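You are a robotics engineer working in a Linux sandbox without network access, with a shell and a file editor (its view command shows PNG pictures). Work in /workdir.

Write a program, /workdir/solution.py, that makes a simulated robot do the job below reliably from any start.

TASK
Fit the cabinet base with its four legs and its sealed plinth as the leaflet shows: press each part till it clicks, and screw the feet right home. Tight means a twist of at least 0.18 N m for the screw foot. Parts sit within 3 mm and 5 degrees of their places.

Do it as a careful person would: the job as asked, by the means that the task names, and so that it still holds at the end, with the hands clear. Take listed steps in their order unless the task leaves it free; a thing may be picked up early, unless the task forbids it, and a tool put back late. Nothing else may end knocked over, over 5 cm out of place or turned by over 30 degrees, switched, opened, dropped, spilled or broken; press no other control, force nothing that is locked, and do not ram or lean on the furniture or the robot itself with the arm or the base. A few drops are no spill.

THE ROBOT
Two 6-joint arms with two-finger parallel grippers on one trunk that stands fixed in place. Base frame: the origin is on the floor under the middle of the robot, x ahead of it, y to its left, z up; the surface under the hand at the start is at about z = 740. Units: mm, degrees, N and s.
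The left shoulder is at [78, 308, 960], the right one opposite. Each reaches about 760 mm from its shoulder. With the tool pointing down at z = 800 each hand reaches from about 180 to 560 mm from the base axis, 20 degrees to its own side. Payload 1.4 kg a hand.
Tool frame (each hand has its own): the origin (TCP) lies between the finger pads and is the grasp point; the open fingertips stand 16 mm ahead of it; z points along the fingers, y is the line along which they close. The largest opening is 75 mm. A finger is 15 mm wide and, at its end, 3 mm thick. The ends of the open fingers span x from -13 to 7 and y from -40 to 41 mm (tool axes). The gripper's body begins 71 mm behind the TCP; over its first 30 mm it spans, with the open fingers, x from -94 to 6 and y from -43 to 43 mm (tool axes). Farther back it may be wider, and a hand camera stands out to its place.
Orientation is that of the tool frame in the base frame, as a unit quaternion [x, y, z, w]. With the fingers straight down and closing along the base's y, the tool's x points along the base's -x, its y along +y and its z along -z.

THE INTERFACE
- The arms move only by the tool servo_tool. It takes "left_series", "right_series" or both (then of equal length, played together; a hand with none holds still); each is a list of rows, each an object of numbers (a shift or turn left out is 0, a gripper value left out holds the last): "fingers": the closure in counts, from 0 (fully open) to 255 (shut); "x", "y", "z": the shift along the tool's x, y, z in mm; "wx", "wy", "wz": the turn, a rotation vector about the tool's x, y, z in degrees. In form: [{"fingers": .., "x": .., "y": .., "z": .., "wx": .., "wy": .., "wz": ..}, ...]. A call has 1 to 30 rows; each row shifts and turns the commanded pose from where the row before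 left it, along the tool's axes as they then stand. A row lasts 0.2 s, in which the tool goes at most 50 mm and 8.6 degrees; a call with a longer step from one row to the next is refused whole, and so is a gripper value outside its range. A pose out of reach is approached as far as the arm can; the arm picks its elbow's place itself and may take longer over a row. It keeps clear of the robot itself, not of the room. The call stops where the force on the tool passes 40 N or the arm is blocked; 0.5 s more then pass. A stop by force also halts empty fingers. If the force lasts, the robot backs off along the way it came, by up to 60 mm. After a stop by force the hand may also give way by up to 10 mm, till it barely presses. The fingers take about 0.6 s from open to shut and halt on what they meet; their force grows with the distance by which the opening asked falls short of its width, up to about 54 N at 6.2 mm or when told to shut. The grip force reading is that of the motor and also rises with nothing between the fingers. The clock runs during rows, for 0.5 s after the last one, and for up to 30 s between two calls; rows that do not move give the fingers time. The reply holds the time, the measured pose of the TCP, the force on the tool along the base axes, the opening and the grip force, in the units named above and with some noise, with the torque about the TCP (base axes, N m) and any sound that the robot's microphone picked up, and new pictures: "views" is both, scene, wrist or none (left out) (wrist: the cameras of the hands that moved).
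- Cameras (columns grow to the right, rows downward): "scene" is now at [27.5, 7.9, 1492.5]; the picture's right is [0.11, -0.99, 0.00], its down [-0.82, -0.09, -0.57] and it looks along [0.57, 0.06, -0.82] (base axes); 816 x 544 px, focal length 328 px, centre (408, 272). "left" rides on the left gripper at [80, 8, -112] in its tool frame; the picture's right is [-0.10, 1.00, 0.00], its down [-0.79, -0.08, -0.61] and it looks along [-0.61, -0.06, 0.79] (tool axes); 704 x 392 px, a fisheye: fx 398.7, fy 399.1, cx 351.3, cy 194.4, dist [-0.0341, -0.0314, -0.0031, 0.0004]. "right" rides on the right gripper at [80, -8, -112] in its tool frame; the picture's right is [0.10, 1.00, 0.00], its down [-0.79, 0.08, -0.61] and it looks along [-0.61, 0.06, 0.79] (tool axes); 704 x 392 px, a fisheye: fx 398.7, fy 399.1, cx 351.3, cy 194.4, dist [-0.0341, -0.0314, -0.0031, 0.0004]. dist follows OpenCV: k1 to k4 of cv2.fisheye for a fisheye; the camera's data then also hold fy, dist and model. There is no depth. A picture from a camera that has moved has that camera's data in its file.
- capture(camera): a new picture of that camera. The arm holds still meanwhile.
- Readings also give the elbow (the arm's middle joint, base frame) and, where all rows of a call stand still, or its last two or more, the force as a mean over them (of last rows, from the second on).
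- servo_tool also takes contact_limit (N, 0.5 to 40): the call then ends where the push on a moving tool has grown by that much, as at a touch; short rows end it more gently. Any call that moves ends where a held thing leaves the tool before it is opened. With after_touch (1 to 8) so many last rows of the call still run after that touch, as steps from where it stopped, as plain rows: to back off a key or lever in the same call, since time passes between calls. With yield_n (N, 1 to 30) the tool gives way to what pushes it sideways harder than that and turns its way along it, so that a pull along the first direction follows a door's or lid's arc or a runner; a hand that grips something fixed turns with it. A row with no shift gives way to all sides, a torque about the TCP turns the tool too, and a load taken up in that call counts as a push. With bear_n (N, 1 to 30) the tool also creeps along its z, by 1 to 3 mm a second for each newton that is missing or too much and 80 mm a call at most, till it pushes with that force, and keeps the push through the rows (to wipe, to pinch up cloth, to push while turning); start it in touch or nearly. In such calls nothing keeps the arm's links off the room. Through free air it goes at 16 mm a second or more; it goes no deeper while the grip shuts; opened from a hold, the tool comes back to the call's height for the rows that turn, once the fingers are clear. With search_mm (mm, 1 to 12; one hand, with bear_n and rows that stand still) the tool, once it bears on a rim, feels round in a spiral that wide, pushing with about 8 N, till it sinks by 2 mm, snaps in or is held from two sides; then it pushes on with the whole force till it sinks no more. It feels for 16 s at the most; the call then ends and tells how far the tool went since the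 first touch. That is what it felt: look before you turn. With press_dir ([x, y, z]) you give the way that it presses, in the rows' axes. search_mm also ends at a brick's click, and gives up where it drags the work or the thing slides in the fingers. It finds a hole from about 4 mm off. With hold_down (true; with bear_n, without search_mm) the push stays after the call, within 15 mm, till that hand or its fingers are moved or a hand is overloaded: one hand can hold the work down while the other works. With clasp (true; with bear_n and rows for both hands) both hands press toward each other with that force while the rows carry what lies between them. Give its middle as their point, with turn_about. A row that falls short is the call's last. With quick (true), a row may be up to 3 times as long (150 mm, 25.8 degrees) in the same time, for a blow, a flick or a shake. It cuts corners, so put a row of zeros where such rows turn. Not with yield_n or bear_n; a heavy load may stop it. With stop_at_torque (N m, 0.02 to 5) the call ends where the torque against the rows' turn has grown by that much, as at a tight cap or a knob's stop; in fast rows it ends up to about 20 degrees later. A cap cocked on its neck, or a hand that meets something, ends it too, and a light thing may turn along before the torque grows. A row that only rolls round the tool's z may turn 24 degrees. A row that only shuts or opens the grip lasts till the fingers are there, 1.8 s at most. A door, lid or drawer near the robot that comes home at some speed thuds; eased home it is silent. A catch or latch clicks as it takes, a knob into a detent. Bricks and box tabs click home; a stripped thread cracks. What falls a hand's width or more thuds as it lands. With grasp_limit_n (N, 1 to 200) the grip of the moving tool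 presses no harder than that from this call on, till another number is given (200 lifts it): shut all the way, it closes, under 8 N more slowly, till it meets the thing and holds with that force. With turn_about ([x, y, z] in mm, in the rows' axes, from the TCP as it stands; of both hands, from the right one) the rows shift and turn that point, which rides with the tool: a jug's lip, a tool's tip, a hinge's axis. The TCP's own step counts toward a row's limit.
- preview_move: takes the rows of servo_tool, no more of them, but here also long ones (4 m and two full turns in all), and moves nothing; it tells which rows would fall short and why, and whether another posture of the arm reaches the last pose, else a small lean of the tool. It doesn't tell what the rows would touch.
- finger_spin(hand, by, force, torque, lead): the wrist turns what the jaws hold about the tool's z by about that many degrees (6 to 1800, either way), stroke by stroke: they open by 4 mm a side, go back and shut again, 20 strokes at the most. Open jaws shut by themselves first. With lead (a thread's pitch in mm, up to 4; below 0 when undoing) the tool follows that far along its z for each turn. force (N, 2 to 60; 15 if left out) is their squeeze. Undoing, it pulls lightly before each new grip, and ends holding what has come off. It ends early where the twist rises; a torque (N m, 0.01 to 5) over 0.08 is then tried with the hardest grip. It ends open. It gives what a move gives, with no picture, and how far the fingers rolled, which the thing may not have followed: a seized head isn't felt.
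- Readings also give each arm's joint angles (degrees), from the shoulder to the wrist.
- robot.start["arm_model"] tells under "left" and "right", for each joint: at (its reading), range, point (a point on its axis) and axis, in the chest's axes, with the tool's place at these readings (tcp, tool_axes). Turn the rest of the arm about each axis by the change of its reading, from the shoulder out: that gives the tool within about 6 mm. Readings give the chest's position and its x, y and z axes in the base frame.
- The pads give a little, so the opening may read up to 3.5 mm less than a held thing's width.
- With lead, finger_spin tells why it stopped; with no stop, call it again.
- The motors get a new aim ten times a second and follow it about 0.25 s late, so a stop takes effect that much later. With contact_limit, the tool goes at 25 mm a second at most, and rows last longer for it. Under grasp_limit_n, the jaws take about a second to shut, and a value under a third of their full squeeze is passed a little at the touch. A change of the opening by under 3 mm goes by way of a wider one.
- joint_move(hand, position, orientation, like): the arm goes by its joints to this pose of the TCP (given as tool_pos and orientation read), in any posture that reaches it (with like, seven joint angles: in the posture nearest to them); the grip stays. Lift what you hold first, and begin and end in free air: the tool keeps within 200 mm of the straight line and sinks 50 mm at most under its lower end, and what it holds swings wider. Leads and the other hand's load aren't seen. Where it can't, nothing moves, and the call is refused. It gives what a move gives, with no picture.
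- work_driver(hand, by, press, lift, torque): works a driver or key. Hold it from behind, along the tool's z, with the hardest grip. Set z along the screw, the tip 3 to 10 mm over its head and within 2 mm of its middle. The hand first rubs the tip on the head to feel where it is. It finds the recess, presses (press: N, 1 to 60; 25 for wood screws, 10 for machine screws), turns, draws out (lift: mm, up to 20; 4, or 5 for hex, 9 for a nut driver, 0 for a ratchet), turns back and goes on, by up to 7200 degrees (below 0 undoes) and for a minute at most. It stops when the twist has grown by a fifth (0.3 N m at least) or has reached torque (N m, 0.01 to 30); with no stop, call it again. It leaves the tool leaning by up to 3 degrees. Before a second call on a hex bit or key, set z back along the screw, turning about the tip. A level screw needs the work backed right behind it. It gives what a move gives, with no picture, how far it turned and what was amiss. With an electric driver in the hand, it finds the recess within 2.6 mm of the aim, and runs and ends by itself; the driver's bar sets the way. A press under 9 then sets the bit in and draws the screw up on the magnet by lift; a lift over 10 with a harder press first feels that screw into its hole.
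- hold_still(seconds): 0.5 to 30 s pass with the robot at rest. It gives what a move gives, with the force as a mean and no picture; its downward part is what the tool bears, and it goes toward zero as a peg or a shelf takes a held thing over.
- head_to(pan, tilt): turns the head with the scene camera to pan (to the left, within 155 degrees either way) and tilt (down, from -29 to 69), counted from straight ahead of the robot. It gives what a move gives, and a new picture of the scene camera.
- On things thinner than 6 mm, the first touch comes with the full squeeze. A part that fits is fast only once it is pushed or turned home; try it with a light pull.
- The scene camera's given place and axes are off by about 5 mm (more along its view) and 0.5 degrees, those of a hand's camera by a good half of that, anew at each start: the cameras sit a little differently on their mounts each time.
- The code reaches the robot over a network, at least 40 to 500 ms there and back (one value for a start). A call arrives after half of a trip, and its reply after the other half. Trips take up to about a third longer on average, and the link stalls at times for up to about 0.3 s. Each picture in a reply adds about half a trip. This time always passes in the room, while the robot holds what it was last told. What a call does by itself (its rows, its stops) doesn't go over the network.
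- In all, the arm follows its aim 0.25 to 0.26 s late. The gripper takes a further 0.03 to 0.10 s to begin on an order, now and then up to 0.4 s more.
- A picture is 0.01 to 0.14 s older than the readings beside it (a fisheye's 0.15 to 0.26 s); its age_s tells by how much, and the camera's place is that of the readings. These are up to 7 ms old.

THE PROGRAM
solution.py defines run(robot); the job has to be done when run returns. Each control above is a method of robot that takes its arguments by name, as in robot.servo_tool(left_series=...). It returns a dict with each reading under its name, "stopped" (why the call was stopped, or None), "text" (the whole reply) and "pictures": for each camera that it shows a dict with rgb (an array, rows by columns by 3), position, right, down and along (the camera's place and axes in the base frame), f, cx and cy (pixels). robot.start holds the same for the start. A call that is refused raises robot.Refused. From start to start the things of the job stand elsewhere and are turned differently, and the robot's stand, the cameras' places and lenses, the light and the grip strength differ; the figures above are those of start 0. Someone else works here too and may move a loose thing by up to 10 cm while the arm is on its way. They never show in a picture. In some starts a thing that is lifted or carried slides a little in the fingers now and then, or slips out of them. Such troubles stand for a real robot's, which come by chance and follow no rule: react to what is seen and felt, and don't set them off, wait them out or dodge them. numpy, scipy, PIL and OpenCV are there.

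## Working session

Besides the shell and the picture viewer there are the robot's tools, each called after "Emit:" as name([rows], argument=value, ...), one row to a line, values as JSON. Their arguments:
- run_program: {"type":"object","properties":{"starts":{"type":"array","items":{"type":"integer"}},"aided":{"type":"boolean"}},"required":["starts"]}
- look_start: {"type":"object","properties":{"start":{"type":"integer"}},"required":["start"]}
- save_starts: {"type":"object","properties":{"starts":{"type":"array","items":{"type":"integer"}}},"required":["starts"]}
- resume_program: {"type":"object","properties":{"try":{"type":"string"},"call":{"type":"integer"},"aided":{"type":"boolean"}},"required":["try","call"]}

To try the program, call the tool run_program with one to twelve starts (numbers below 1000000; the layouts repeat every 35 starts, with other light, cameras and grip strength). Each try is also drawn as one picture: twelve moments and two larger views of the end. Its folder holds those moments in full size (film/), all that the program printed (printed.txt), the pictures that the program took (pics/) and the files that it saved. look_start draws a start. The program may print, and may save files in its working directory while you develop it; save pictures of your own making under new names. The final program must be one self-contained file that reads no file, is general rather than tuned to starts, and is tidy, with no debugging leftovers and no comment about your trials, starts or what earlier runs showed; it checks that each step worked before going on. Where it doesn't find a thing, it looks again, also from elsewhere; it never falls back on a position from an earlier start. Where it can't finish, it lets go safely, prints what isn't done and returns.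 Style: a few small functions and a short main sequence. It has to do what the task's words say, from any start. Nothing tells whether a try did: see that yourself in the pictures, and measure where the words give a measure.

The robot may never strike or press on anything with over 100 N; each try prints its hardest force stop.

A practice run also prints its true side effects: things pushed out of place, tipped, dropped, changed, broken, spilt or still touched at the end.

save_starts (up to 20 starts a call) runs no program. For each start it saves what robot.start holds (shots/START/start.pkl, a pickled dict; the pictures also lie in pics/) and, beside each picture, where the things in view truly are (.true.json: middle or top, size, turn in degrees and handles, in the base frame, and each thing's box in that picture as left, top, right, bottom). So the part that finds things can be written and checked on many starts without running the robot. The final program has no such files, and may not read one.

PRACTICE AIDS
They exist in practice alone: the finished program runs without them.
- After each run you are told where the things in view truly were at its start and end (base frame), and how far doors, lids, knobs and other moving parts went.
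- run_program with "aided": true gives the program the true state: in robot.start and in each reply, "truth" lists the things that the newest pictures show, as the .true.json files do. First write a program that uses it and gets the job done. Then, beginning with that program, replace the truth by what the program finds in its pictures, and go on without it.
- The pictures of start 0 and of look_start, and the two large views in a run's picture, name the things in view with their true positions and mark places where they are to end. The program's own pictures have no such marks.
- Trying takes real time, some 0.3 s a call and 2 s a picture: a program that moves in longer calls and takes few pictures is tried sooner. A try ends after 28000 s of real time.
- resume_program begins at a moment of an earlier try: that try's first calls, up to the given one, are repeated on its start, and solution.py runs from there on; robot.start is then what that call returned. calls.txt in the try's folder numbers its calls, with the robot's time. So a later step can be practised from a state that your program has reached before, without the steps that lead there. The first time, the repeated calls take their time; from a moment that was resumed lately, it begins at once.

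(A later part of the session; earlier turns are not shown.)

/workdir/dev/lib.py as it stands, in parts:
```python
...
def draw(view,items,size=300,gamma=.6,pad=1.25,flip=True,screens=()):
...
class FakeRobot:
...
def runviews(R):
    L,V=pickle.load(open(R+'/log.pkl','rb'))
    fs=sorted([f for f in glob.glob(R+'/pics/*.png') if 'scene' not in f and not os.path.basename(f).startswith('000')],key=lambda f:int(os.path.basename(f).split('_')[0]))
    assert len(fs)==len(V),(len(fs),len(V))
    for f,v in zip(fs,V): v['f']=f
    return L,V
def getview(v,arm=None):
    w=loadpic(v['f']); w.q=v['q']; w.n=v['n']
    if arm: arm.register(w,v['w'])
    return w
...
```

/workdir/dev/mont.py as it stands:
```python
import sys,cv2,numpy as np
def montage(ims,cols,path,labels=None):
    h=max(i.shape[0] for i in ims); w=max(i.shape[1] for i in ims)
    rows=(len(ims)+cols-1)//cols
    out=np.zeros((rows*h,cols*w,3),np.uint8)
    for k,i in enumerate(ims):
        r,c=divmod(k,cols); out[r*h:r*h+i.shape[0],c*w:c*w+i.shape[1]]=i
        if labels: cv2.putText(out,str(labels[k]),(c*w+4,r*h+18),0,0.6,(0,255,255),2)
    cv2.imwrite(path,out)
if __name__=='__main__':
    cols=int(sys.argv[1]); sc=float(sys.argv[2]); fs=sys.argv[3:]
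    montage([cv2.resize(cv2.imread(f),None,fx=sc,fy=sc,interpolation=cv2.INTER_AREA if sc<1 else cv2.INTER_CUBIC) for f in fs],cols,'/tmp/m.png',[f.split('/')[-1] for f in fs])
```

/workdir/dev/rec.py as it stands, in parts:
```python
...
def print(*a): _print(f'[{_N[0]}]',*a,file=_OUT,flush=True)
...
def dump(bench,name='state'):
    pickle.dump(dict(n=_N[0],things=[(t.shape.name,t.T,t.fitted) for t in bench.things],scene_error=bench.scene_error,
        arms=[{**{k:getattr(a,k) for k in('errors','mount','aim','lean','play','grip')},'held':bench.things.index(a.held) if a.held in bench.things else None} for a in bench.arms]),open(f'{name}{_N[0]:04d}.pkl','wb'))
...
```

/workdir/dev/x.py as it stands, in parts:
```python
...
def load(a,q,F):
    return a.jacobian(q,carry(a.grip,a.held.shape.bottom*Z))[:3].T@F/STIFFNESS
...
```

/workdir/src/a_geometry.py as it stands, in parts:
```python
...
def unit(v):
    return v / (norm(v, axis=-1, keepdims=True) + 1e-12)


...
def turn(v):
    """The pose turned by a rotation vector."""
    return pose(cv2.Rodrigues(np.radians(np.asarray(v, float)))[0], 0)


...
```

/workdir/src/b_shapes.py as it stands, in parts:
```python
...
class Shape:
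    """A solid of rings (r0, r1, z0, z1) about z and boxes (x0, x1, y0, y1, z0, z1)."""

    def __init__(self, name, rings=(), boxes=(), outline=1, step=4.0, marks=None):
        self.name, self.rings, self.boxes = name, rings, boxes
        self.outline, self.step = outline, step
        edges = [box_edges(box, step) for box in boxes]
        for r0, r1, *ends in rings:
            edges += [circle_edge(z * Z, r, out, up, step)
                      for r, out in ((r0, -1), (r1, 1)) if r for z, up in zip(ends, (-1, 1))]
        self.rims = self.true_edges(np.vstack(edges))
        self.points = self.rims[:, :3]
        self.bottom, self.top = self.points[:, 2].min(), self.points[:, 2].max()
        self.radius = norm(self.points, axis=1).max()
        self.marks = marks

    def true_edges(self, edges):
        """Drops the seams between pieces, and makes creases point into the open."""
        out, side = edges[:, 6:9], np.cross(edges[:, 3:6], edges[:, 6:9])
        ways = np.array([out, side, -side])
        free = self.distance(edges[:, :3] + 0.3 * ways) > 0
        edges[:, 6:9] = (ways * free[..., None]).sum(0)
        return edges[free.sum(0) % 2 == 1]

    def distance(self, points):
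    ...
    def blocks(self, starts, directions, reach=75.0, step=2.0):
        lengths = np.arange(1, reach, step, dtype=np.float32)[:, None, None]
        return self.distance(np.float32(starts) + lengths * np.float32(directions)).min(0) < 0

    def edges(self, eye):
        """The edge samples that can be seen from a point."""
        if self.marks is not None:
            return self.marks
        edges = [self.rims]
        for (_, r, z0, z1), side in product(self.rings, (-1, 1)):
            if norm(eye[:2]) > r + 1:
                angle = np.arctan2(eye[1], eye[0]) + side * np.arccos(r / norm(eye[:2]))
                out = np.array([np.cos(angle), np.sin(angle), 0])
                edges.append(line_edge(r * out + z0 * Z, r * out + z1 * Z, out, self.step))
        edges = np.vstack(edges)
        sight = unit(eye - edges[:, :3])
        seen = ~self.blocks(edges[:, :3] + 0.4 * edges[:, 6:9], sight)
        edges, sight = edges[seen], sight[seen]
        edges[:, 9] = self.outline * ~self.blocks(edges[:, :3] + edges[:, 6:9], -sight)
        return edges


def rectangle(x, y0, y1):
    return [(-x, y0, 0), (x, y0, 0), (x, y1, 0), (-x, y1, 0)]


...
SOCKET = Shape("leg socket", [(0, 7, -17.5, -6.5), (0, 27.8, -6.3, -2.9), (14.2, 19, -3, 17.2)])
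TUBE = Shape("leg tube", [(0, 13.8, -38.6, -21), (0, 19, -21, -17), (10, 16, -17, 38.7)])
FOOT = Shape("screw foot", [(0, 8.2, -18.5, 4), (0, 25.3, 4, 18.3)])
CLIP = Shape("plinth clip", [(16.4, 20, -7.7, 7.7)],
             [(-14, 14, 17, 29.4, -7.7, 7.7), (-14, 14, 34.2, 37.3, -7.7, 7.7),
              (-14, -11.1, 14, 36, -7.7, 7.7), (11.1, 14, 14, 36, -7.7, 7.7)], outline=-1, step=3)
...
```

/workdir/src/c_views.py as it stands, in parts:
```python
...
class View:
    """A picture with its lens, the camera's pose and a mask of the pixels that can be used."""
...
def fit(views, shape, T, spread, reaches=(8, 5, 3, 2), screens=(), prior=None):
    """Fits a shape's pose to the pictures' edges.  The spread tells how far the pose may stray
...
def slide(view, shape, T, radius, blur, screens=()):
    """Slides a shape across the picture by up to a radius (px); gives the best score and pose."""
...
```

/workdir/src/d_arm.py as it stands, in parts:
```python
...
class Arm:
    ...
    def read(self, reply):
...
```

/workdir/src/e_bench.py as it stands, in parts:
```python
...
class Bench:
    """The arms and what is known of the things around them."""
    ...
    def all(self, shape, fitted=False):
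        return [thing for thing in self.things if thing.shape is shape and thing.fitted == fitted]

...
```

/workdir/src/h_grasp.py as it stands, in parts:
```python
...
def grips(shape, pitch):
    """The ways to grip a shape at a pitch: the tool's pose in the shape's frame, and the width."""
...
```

Emit:
resume_program(try="012_start15", call=244, aided=true)

```text
start 15: the program ran to its end; ended at 676 s after 12 calls; force stops 0; side effects: none; picture: runs/013_start15/film.png
truly, at the start (base frame, mm): cabinet base panel middle [373.0, -37.0, 749.0], turned -91.0 degrees; plinth clip middle [462.0, 184.0, 773.0], turned 80.0 degrees; plinth clip middle [464.0, -290.0, 773.0], turned -110.0 degrees; plinth board middle [398.0, -465.0, 792.0], turned -179.0 degrees; leg socket middle [442.0, 346.0, 757.0], turned 179.0 degrees; leg tube middle [275.0, 180.0, 786.0], turned -90.0 degrees; screw foot middle [701.0, 257.0, 759.0], turned -157.0 degrees; leg socket middle [251.0, -340.0, 771.0], turned -98.0 degrees; leg tube middle [264.0, -256.0, 786.0], turned -98.0 degrees; screw foot middle [562.0, -286.0, 760.0], turned -161.0 degrees; leg socket middle [586.0, 29.0, 757.0], turned -18.0 degrees; leg tube middle [284.0, 348.0, 779.0], turned -92.0 degrees; screw foot middle [515.0, 265.0, 762.0], turned -90.0 degrees; leg socket middle [375.0, -548.0, 757.0], turned -13.0 degrees; leg tube middle [704.0, -289.0, 779.0], turned 74.0 degrees; screw foot middle [489.0, -375.0, 762.0], turned -98.0 degrees
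truly, at the end (base frame, mm): cabinet base panel middle [377.0, -36.0, 749.0], turned -89.0 degrees; plinth clip middle [429.0, 79.0, 794.0], turned -90.0 degrees; plinth clip middle [504.0, -131.0, 766.0], turned -54.0 degrees; plinth board middle [398.0, -465.0, 792.0], turned -179.0 degrees; leg socket middle [421.0, 80.0, 765.0], turned 130.0 degrees; leg tube middle [421.0, 80.0, 803.0], turned -90.0 degrees; screw foot middle [701.0, 257.0, 759.0], turned -157.0 degrees; leg socket middle [424.0, -150.0, 765.0], turned -70.0 degrees; leg tube middle [424.0, -150.0, 803.0], turned -80.0 degrees; screw foot middle [562.0, -286.0, 760.0], turned -161.0 degrees; leg socket middle [586.0, 29.0, 757.0], turned -18.0 degrees; leg tube middle [284.0, 348.0, 779.0], turned -92.0 degrees; screw foot middle [515.0, 265.0, 762.0], turned -90.0 degrees; leg socket middle [375.0, -548.0, 757.0], turned -13.0 degrees; leg tube middle [704.0, -289.0, 779.0], turned 74.0 degrees; screw foot middle [411.0, -68.0, 777.0], turned 175.0 degrees
```

```bash
cd /workdir; R=$(ls -d runs/* | tail -1); echo $R; cat $R/log.txt
```

```text
runs/013_start15
[245]    >> ['the right tool went since the first touch: [1.6, -0.5, 0.1]'] None
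[245] search tip [ 0.7  3.1 20.4] lean [0.5 0.7] F [ 0.  -0.1  9. ]
[246] 404.9 49.8 [ 20.5  41.9 -19.   69.6   6.5  -2.6] [-0.03, -0.05, -0.03] ([([421.0, -148.0, 862.0], -79.0, 6)], [([373.0, -37.0, 749.0], -91.0)])
[247]    >> ['fingers rolled: 60.0', 'strokes: 1'] None
[247] 60 tip [3.6 5.2 1.6] lean [-3.3  3.6] F [-0.2  0.1  2.6]
[248] 411.2 64.4 [ 14.9  39.6 -10.7  63.3   5.9  50.8] [0.02, 0.04, 0.02] ([([419.0, -137.0, 862.0], -141.0, 14)], [([373.0, -37.0, 749.0], -91.0)])
[249]    >> ['fingers rolled: 43.0', 'strokes: 4'] None
[249] 120 tip [  0.1  -1.3 -39.9] lean [-3.2  7.7] F [ 0.7 -0.3  0.7]
[250] 485.9 74.9 [ 14.6  32.   11.2  48.2   4.8 112.2] [-0.02, 0.04, 0.0] ([], [([375.0, -37.0, 749.0], -90.0)])
[251]    >> ['fingers rolled: 27.0', 'strokes: 2'] None
[251] 360 tip [ -3.7  -0.9 -55.7] lean [-4.1  6.2] F [ 1.  -0.1  0.9]
[252] 550.6 74.6 [ 15.8  32.4  14.4  43.1   3.7 114.2] [0.0, 0.02, 0.03] ([], [([375.0, -37.0, 749.0], -90.0)])
[253]    >> ['fingers rolled: 15.0', 'strokes: 2'] None
[253] 720 tip [ -3.4   6.  -59.8] lean [-5.2  4.2] F [1.3 0.3 1.1]
[254] 630.3 74.9 [15.5 36.2  9.2 43.9  3.5 95. ] [-0.02, 0.03, 0.04] ([], [([377.0, -36.0, 749.0], -89.0)])
[255]    >> ['fingers rolled: 0.0', 'strokes: 2', 'stopped: the twist at the wrist rose to the torque asked for'] the twist at the wrist rose to the torque asked for
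[255] 720 tip [  0.8   1.6 -71.6] lean [-6.9  2.5] F [-2.1 -0.3 -0. ]
[256] 675.3 74.9 [16.1 40.1  5.6 44.1  2.3 72.8] [-0.01, 0.01, -0.07] ([], [([377.0, -36.0, 749.0], -89.0)])
[256] [{'name': 'cabinet base panel', 'centre': [377.0, -36.0, 749.0], 'size': [320.0, 280.0, 18.0], 'yaw': -89.0, 'tilt': 0, 'foot_top_z': [740.0, 758.0]}, {'name': 'plinth clip', 'centre': [429.0, 79.0, 794.0], 'size': [40.0, 57.0, 16.0], 'yaw': -90.0, 'tilt': 0, 'foot_top_z': [786.0, 802.0]}, {'name': 'plinth clip', 'centre': [504.0, -131.0, 766.0], 'size': [40.0, 57.0, 16.0], 'yaw': -54.0, 'tilt': 180, 'foot_top_z': [758.0, 774.0]}, {'name': 'plinth board', 'centre': [398.0, -465.0, 792.0], 'size': [320.0, 26.0, 92.0], 'yaw': -179.0, 'tilt': 0, 'foot_top_z': [746.0, 838.0]}, {'name': 'leg socket', 'centre': [421.0, 80.0, 765.0], 'size': [56.0, 56.0, 35.0], 'yaw': 130.0, 'tilt': 0, 'foot_top_z': [747.0, 782.0]}, {'name': 'leg tube', 'centre': [421.0, 80.0, 803.0], 'size': [38.0, 38.0, 78.0], 'yaw': -90.0, 'tilt': 0, 'foot_top_z': [764.0, 842.0]}, {'name': 'screw foot', 'centre': [701.0, 257.0, 759.0], 'size': [52.0, 52.0, 38.0], 'yaw': -157.0, 'tilt': 0, 'foot_top_z': [740.0, 778.0]}, {'name': 'leg socket', 'centre': [424.0, -150.0, 765.0], 'size': [56.0, 56.0, 35.0], 'yaw': -70.0, 'tilt': 0, 'foot_top_z': [747.0, 782.0]}, {'name': 'leg tube', 'centre': [424.0, -150.0, 803.0], 'size': [38.0, 38.0, 78.0], 'yaw': -80.0, 'tilt': 0, 'foot_top_z': [764.0, 842.0]}, {'name': 'screw foot', 'centre': [562.0, -286.0, 760.0], 'size': [52.0, 52.0, 38.0], 'yaw': -161.0, 'tilt': 7, 'foot_top_z': [737.0, 783.0]}, {'name': 'leg socket', 'centre': [586.0, 29.0, 757.0], 'size': [56.0, 56.0, 35.0], 'yaw': -18.0, 'tilt': 0, 'foot_top_z': [740.0, 775.0]}, {'name': 'leg tube', 'centre': [284.0, 348.0, 779.0], 'size':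 [38.0, 38.0, 78.0], 'yaw': -92.0, 'tilt': 0, 'foot_top_z': [740.0, 818.0]}, {'name': 'screw foot', 'centre': [515.0, 265.0, 762.0], 'size': [52.0, 52.0, 38.0], 'yaw': -90.0, 'tilt': 0, 'foot_top_z': [743.0, 781.0]}, {'name': 'leg socket', 'centre': [375.0, -548.0, 757.0], 'size': [56.0, 56.0, 35.0], 'yaw': -13.0, 'tilt': 0, 'foot_top_z': [740.0, 775.0]}, {'name': 'leg tube', 'centre': [704.0, -289.0, 779.0], 'size': [38.0, 38.0, 78.0], 'yaw': 74.0, 'tilt': 0, 'foot_top_z': [740.0, 818.0]}, {'name': 'screw foot', 'centre': [411.0, -68.0, 777.0], 'size': [52.0, 52.0, 38.0], 'yaw': 175.0, 'tilt': 180, 'foot_top_z': [758.0, 796.0]}]
[256] real 364.45738649368286 cpu 0.31816872999999996 pics 6
```

```bash
cd /workdir; cat > dev/t18.py <<'E'
from lib import *
ims=[]
for R,ns in (('runs/011_start15',(230,237,239,250)),('runs/012_start15',(220,228,230,243))):
    L,V=pickle.load(open(R+'/log.pkl','rb'))
    fs=sorted([f for f in glob.glob(R+'/pics/*.png') if 'scene' not in f],key=lambda f:int(os.path.basename(f).split('_')[0]))[-len(V):]
    for f,v in zip(fs,V):
        if v['n'] in ns:
            im=cv2.imread(f)[::-1,::-1][100:360,230:470]; ims.append(cv2.resize(np.uint8((im/255)**.55*255),None,fx=1.8,fy=1.8,interpolation=cv2.INTER_CUBIC))
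montage(ims,4,'/tmp/m.png')
E
python3 dev/t18.py; sed -i 's/^    assert len(fs)==len(V).*/    fs=fs[-len(V):]/' dev/lib.py; ls runs/012_start15/pics | head -8; ls /tmp/*.png
```

```text
124_right.json
124_right.png
130_right.json
130_right.png
132_right.json
132_right.png
156_right.json
156_right.png
/tmp/a.png
/tmp/m.png
/tmp/m0.png
/tmp/m1.png
/tmp/m2.png
```

View /tmp/m.png

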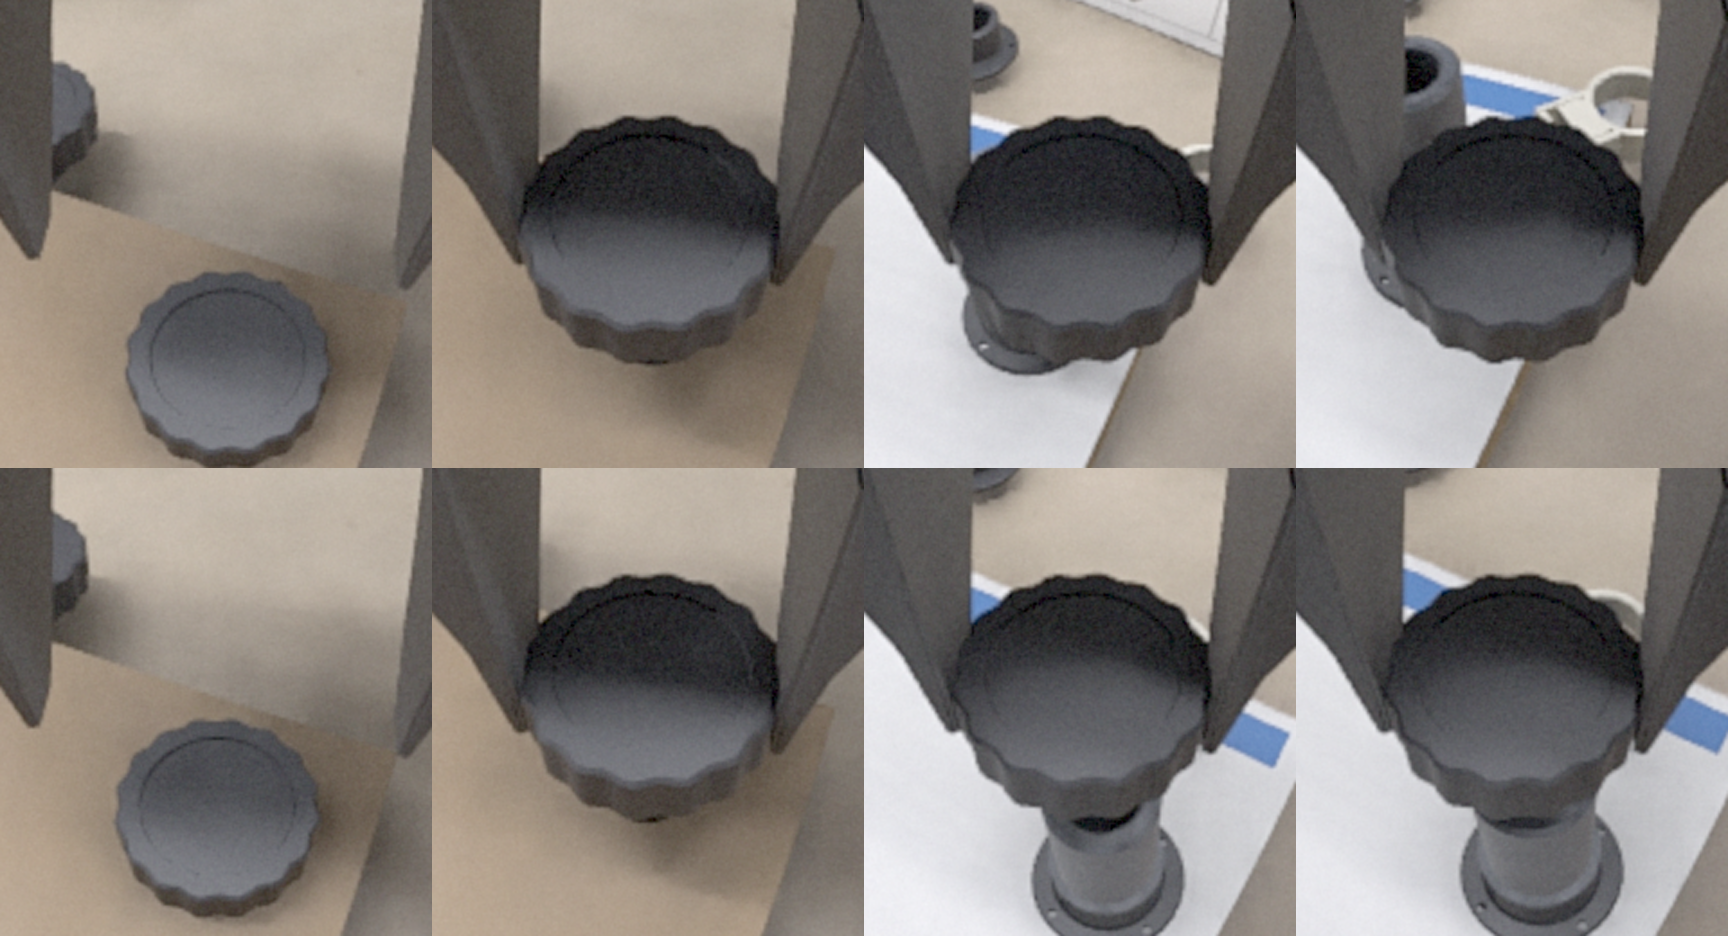

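```bash
cd /workdir; python3 - <<'E'
s=open('src/b_shapes.py').read()
s=s.replace('''def rectangle(x''','''def knurled(shape, lobes, depth):
    """Makes a shape's widest rims wavy."""
    radii = norm(shape.points[:, :2], axis=1)
    for edge in (shape.rims[k] for k in np.flatnonzero(radii > radii.max() - 0.1)):
        radial, phase = unit(edge[:3] * [1, 1, 0]), lobes * np.arctan2(edge[1], edge[0])
        edge[:3] += depth * np.cos(phase) * radial
        edge[3:6] -= depth * lobes / radii.max() * np.sin(phase) * radial
    return shape


def rectangle(x''')
open('src/b_shapes.py','w').write(s)
E
cat > dev/t19.py <<'E'
from lib import *
# collect close views of each shape with initial poses
import re
D={n:[] for n in ('leg socket','leg tube','screw foot','plinth clip')}
SH={s.name:s for s in (SOCKET,TUBE,FOOT,CLIP)}
for R in ('runs/008_start6','runs/008_start15'):
    L,V=runviews(R); S=pickle.load(open(sorted(glob.glob(R+'/state*.pkl'))[0],'rb')); b=Bench(FakeRobot(int(R.split('start')[1])))
    for a,d in zip(b.arms,S['arms']): a.errors=d['errors']; a.mount=d['mount']
    for v in V[20:]:
        w=getview(v,b.arms[v['side']=='right']); n,T,_=min(S['things'][2:],key=lambda t:norm(t[1][:2,3]-v['tool'][:2,3]))
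        D[n].append([w,slide(w,SH[n],T,40,1.5)[1],T])
for R,ns in (('runs/011_start15',{57:SOCKET,77:TUBE,145:SOCKET,173:TUBE,237:FOOT,239:FOOT}),('runs/012_start15',{103:CLIP,142:SOCKET,167:TUBE,187:CLIP,228:FOOT,230:FOOT})):
    L,V=runviews(R)
    for v in V:
        if v['n'] in ns:
            w=getview(v,b.arms[v['side']=='right']); s=ns[v['n']]; G=grips(s,0)[{103:8,187:9}.get(v['n'],0)][0]; w.T=G@inv(w.tool)@w.T
            D[s.name].append([w,slide(w,s,np.eye(4),40,1.5)[1],np.eye(4)])
for v in D.values():
    for c in v: c[0].gradients={}
pickle.dump({n:[(c[0].__dict__,c[1],c[2]) for c in v] for n,v in D.items()},open('/tmp/close.pkl','wb'))
E
python3 dev/t19.py
cat > dev/t20.py <<'E'
from lib import *
D=pickle.load(open('/tmp/close.pkl','rb'))
def mkview(d): v=View.__new__(View); v.__dict__.update(d); return v
mk={'leg socket':(lambda d:Shape('s',[(0,7,-17.5,d[0]),(0,d[5],d[0],d[1]),(d[2],d[3],d[1],d[4])],step=3),[-6.5,-3,14.2,19,17.2,27.8]),
'leg tube':(lambda d:Shape('t',[(0,13.8,-39,d[0]),(0,d[1],d[0],d[2]),(d[3],d[4],d[2],38.7)],step=3),[-21,19,-17,10,16]),
'screw foot':(lambda d:knurled(Shape('f',[(0,d[0],-18.7,d[1]),(0,d[2],d[1],18.7)],step=2),16,d[3]),[8.5,7,25.2,.7]),
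'plinth clip':(lambda d:CLIP,[])}
ims=[]
for n in sys.argv[1:]:
    f,d=mk[n]; C=[[mkview(a),T,T0] for a,T,T0 in D[n]]; d=np.array(d,float)
    for c in C: c[1]=max([fit([c[0]],f(d),c[1]@turn(Z*y),[2,2,8,6,6,6],(6,4,3,2,2)) for y in ((0,7.5,15) if 'foot' in n else (0,))],key=lambda F:F.support).T
    def sc(d,upd=False,R=(2,2)):
        s=f(d); t=0
        for c in C:
            F=fit([c[0]],s,c[1],[5,5,5,20,20,20],R); t+=F.support
            if upd:c[1]=F.T
        return t/len(C)
    for st in (.8,.5,.3,.3):
        b=sc(d,True)
        for i in range(len(d)):
            e=np.eye(len(d))[i]*st; lo,hi=sc(d-e),sc(d+e)
            d=d+e*(np.clip((hi-lo)/2/max(2*b-hi-lo,1e-3),-1,1)); b=sc(d,True)
    print(n,d,b); ims+=[draw(c[0],[(f(d),c[1])],330) for c in C[-5:]]
    for c in C: print('  ',c[1][:3,3]-c[2][:3,3],c[1][:2,2]*57,round(fit([c[0]],f(d),c[1],[5]*6,(2,)).support,2))
montage(ims,5,'/tmp/m.png')
E
python3 dev/t20.py 'screw foot' 'leg socket' 'leg tube' 'plinth clip'
```

```text
screw foot [ 8.83  5.69 24.7   0.46] 0.735042098961351
   [-3.72 -1.43  3.36] [3.14 1.36] 0.74
   [-4.85 -1.58  2.83] [3.4  1.44] 0.79
   [-1.09 -0.34  4.31] [3.77 0.44] 0.78
   [0.16 0.68 1.65] [0.07 0.08] 0.77
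   [-0.87 -2.11  2.71] [-0.11 -0.44] 0.78
   [-0.61 -0.71  5.08] [ 3.24 -0.09] 0.76
   [-4.16 -1.31  3.58] [ 6.85 -0.22] 0.85
   [-1.84 -0.11 -5.36] [-6.1  -1.23] 0.5
   [-1.71 -0.38  2.4 ] [0.58 0.06] 0.81
   [-1.19 -0.34  1.76] [ 0.1  -0.15] 0.64
   [ 1.1  -0.43  2.39] [-0.43  0.09] 0.76
   [ 1.69 -0.31  1.73] [-1.01 -0.25] 0.65
leg socket [-5.37 -3.95 14.15 18.96 16.58 27.72] 0.6212884435920204
   [-3.37 -0.2   1.18] [1.45 0.31] 0.54
   [-0.6   0.98 -0.12] [ 0.63 -0.28] 0.65
   [ 0.82 -0.9   2.23] [-0.5  -0.43] 0.63
   [ 0.77 -0.96  2.33] [-1.2   0.11] 0.63
   [ 2.78 -1.28  2.95] [0.19 0.12] 0.55
   [ 1.51 -1.3   0.3 ] [ 0.49 -0.5 ] 0.65
   [-2.81  0.96  2.84] [-2.62 -0.17] 0.65
   [-4.44  0.7   5.18] [-3.03  1.56] 0.65
   [ 0.13 -0.35 -0.06] [1.88 0.61] 0.57
   [-2.21  0.    1.1 ] [ 1.41 -0.37] 0.65
   [-0.34 -0.07  2.63] [1.23 0.25] 0.66
leg tube [-21.96  19.05 -16.62  10.08  15.99] 0.6280804754527936
   [-1.12 -1.5  -3.82] [-0.31 -0.24] 0.62
   [-1.11 -0.72 -4.47] [ 0.05 -0.45] 0.65
   [ 1.76 -0.44 -2.88] [-0.25 -0.08] 0.65
   [ 1.39 -0.35 -2.01] [-0.41 -0.1 ] 0.62
   [ 2.77 -0.4  -4.17] [-0.22 -0.12] 0.64
   [ 3.53  0.3  -3.  ] [-0.39 -0.21] 0.74
   [-0.79  0.9  -2.84] [-0.29  0.28] 0.63
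   [ 1.71 -1.83 -1.38] [-0.96 -0.32] 0.74
   [ 1.59 -0.29  0.73] [-0.36  0.62] 0.63
   [-1.47 -0.14 -2.59] [1.05 0.32] 0.52
   [ 0.87  0.06 -1.06] [ 0.24 -0.12] 0.46
plinth clip [] 0.6557261826938623
   [-1.19  0.05 -2.35] [0.43 0.03] 0.75
   [ 2.1   0.07 -1.77] [0.15 0.4 ] 0.73
   [ 2.88 -1.06 -1.71] [-0.46 -0.09] 0.74
   [-0.04 -0.45 -2.07] [-0.24  0.45] 0.77
   [-2.24  3.85  3.78] [ 0.86 -1.66] 0.32
   [ 0.53 -1.06  0.77] [-0.27  0.17] 0.62
```

View /tmp/m.png

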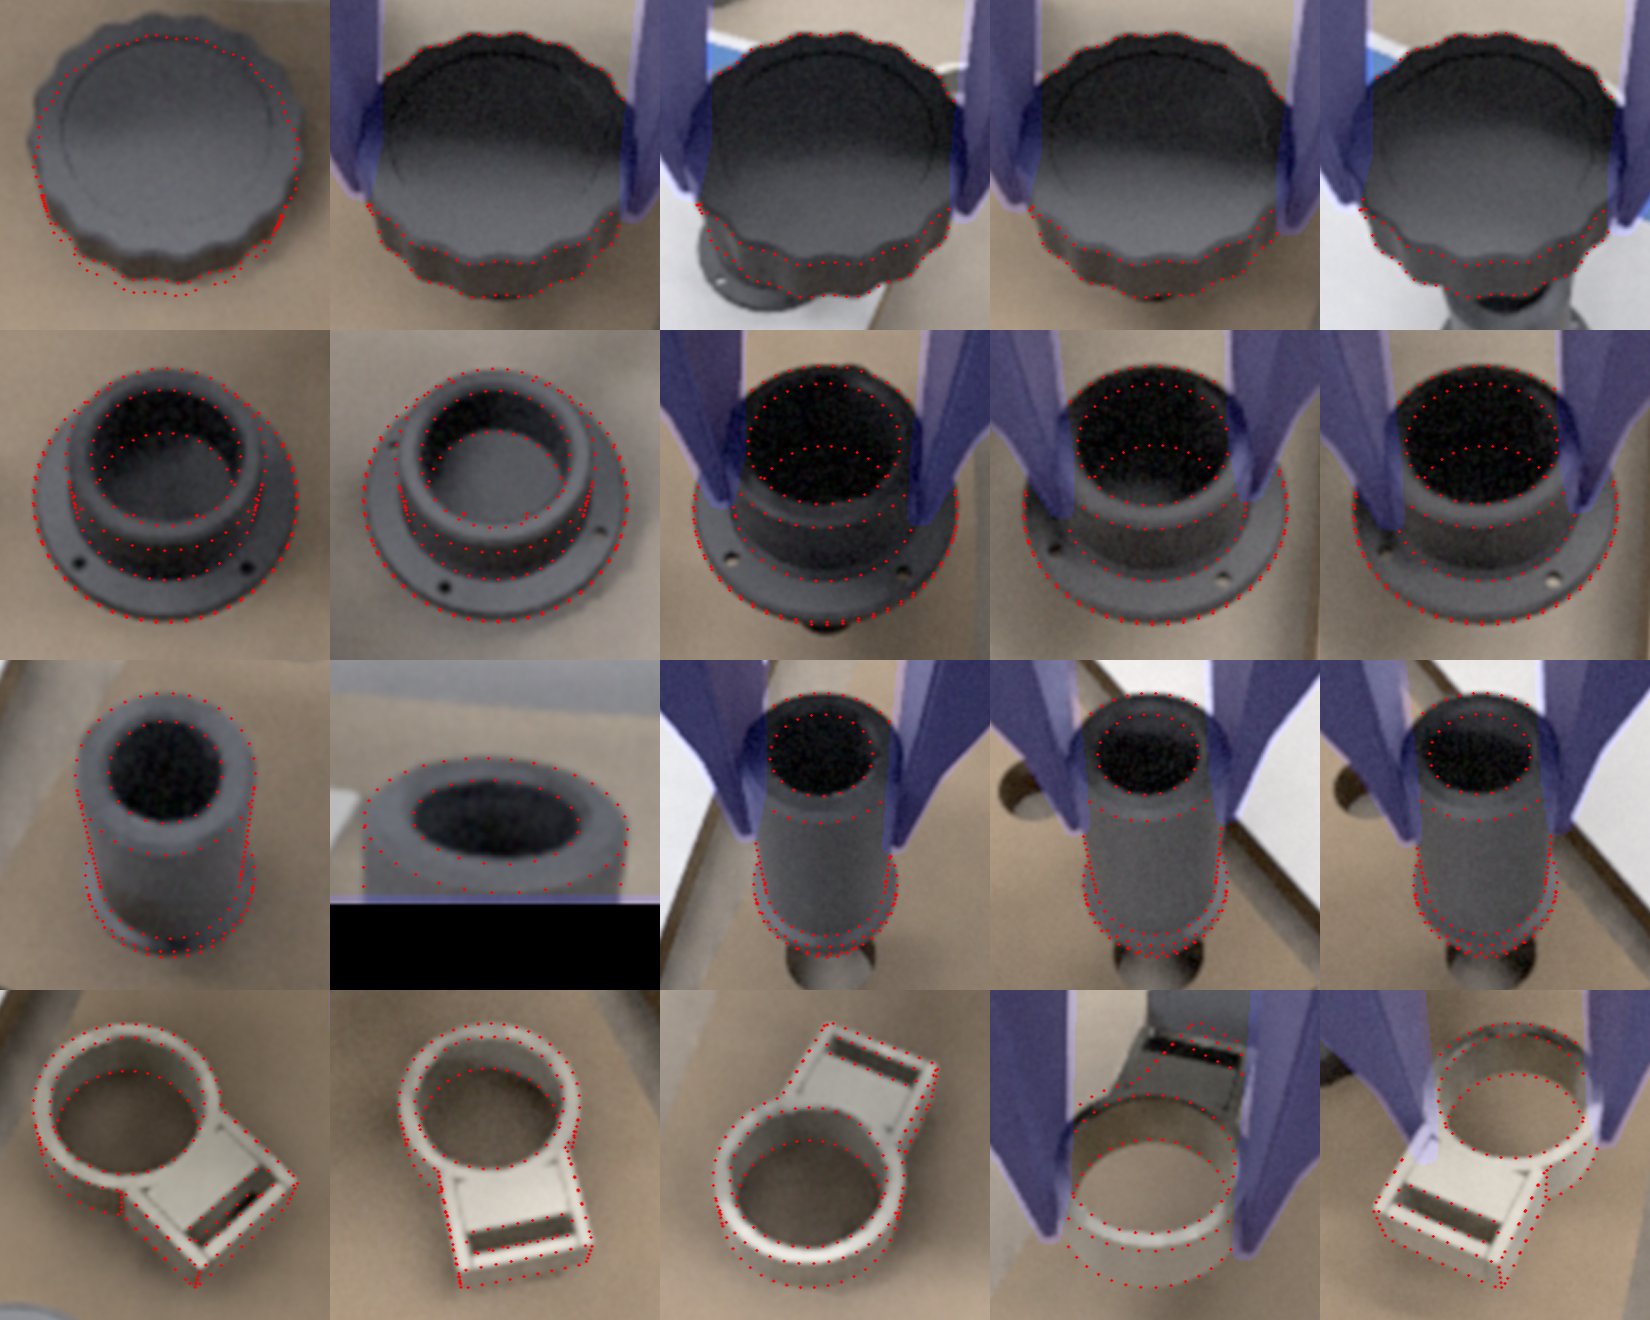

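```bash
cd /workdir; python3 - <<'E'
s=open('src/b_shapes.py').read()
s=s.replace('''outline=1, step=4.0, marks=None):''','''outline=1, step=3.0, rounding=0.0, marks=None):''')
s=s.replace('''        self.rims = self.true_edges(np.vstack(edges))
''','''        self.rims, convex = self.true_edges(np.vstack(edges))
        self.rounding = rounding * convex[:, None]
''')
s=s.replace('''"""Drops the seams between pieces, and makes creases point into the open."""''','''"""Drops the seams between pieces, makes creases point into the open, and tells the ridges."""''')
s=s.replace('''        return edges[free.sum(0) % 2 == 1]
''','''        kept = free.sum(0) % 2 == 1
        return edges[kept], free.all(0)[kept]
''')
s=s.replace('''        edges = [self.rims]
''','''        rims, out = self.rims.copy(), self.rims[:, 6:9]
        normal = unit(np.cross(rims[:, 3:6], eye - self.points))
        share = (normal * out).sum(1, keepdims=True)
        rims[:, :3] += self.rounding * (np.where(abs(share) > 0.7, normal * np.sign(share), out) - 1.41 * out)
        edges = [rims]
''')
s=s.replace("seen = ~self.blocks(edges[:, :3] + 0.4 * edges[:, 6:9], sight)","seen = ~self.blocks(edges[:, :3] + (0.4 + 0.7 * self.rounding.max()) * edges[:, 6:9], sight)")
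s=s.replace("~self.blocks(edges[:, :3] + edges[:, 6:9], -sight)","~self.blocks(edges[:, :3] + 1.5 * edges[:, 6:9], -sight)")
open('src/b_shapes.py','w').write(s)
s=open('dev/t20.py').read()
a=s.index('mk={'); b=s.index('ims=[]')
s=s[:a]+'''mk={'leg socket':(lambda d:Shape('s',[(0,7,-17.5,-6.5),(0,d[4],-6.5,d[1]),(d[2],d[3],d[1],d[5])],rounding=d[0]),[1,-3,14.2,19,28,17.5]),
'leg tube':(lambda d:Shape('t',[(0,13.8,-39,-21),(0,d[1],-21,d[2]),(d[3],d[4],d[2],d[5])],rounding=d[0]),[1,19,-17,10,16,39]),
'screw foot':(lambda d:knurled(Shape('f',[(0,9,-19,d[1]),(0,d[2],d[1],19)],step=2,rounding=d[0]),16,d[3]),[1,6,25.4,.6]),
'plinth clip':(lambda d:Shape('c',[(d[1],d[7],-8,8)],[(-d[2],d[2],17,d[3],-8,8),(-d[2],d[2],d[4],d[5],-8,8),(-d[2],-d[6],14,36,-8,8),(d[6],d[2],14,36,-8,8)],0,2.5,d[0]),[.6,16.4,14,29.4,34.2,37.3,11.1,20])}
'''+s[b:]
s=s.replace("t+=F.support\n","t+=F.support; dz.append(F.T[2,3]-c[2][2,3] if c[2][2,3]>1 else np.nan)\n").replace("s=f(d); t=0","s=f(d); t=0; dz=[]").replace("return t/len(C)","return t/len(C)-.004*np.nanmean(dz)**2")
s=s.replace("max([fit([c[0]],f(d),c[1]@turn(Z*y),","max([fit([c[0]],f(d),slide(c[0],f(d),c[2]@turn(Z*y),40,1.5)[1],").replace("(0,7.5,15) if 'foot' in n else (0,)","(0,7.5,15) if 'foot' in n else (-12,-6,0,6,12) if 'clip' in n else (0,)")
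open('dev/t20.py','w').write(s)
E
python3 dev/t20.py 'screw foot' 'leg socket' 'leg tube' 'plinth clip'
```

```text
screw foot [ 1.07  4.67 25.48  0.47] 0.7584917888361745
   [-1.48 -1.51 -1.17] [2.23 1.17] 0.73
   [-2.62 -1.05 -1.63] [2.52 1.31] 0.78
   [ 1.25 -0.09 -0.03] [2.89 0.44] 0.78
   [ 3.29  1.08 -1.02] [-0.3   0.07] 0.79
   [ 3.17 -2.65  0.61] [-0.38 -0.36] 0.78
   [ 1.99 -1.05  0.51] [2.39 0.31] 0.77
   [-1.1  -0.98 -0.3 ] [ 6.14 -0.55] 0.82
   [-2.11 -0.81  1.16] [2.65 0.19] 0.75
   [ 0.58 -0.17 -0.58] [-0.13  0.22] 0.78
   [ 1.07 -0.14 -1.18] [-0.54  0.21] 0.64
   [ 3.5  -0.18 -0.63] [-1.21  0.08] 0.76
   [ 3.41 -0.09 -0.49] [1.61 0.25] 0.72
leg socket [ 0.09 -4.75 14.21 19.1  28.22 16.4 ] 0.6169969347765859
   [-1.43  0.05 -0.95] [ 0.42 -0.05] 0.53
   [ 1.43  0.71 -1.67] [-0.1 -0.3] 0.65
   [ 2.15 -0.71  0.17] [-1.12 -0.35] 0.65
   [ 2.09 -0.85  0.21] [-1.63  0.08] 0.64
   [ 4.18 -1.23  0.96] [-0.62  0.04] 0.54
   [ 3.34 -2.34 -1.11] [-0.04 -0.16] 0.67
   [-1.51  0.81  0.67] [-2.75  0.09] 0.64
   [-3.4   0.07  3.25] [-3.63  2.04] 0.63
   [ 1.57 -0.19 -1.51] [0.93 0.61] 0.56
   [-0.86 -0.06 -0.35] [ 0.65 -0.13] 0.64
   [ 1.04 -0.14  1.18] [0.49 0.46] 0.64
leg tube [  0.11  18.8  -16.09   9.88  15.72  38.39] 0.6090276599482743
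   [-2.39 -0.97 -0.46] [-0.29 -0.21] 0.62
   [-2.41 -0.3  -1.1 ] [ 0.1  -0.45] 0.65
   [ 0.5  -1.02  0.24] [-0.16 -0.06] 0.64
   [ 0.14 -0.79  1.01] [-0.37 -0.1 ] 0.61
   [ 1.52  0.37 -0.71] [-0.31 -0.05] 0.64
   [2.08 0.06 0.38] [-0.55 -0.18] 0.74
   [-2.05  0.52  0.38] [-0.32  0.23] 0.63
   [-0.58 -1.97  0.35] [-1.05 -0.26] 0.73
   [ 0.24 -0.42  2.82] [-0.31  0.57] 0.59
   [-2.87 -0.08 -0.2 ] [0.94 0.33] 0.51
   [ 3.01  1.36 -1.89] [-1.37 -2.79] 0.34
plinth clip [ 0.36 16.22 14.08 29.36 33.91 37.19 10.85 19.73] 0.7622565762828656
   [-1.68  0.28 -1.13] [-0.38 -0.09] 0.77
   [ 1.62 -0.   -0.69] [-0.61  0.19] 0.79
   [ 2.15 -0.8  -0.08] [-0.45  0.21] 0.8
   [-0.89 -0.47 -0.61] [-0.35  0.18] 0.83
   [-2.81  5.16  0.89] [-0.04 -1.07] 0.64
   [ 0.36 -0.85  1.38] [-0.49  0.97] 0.75
```

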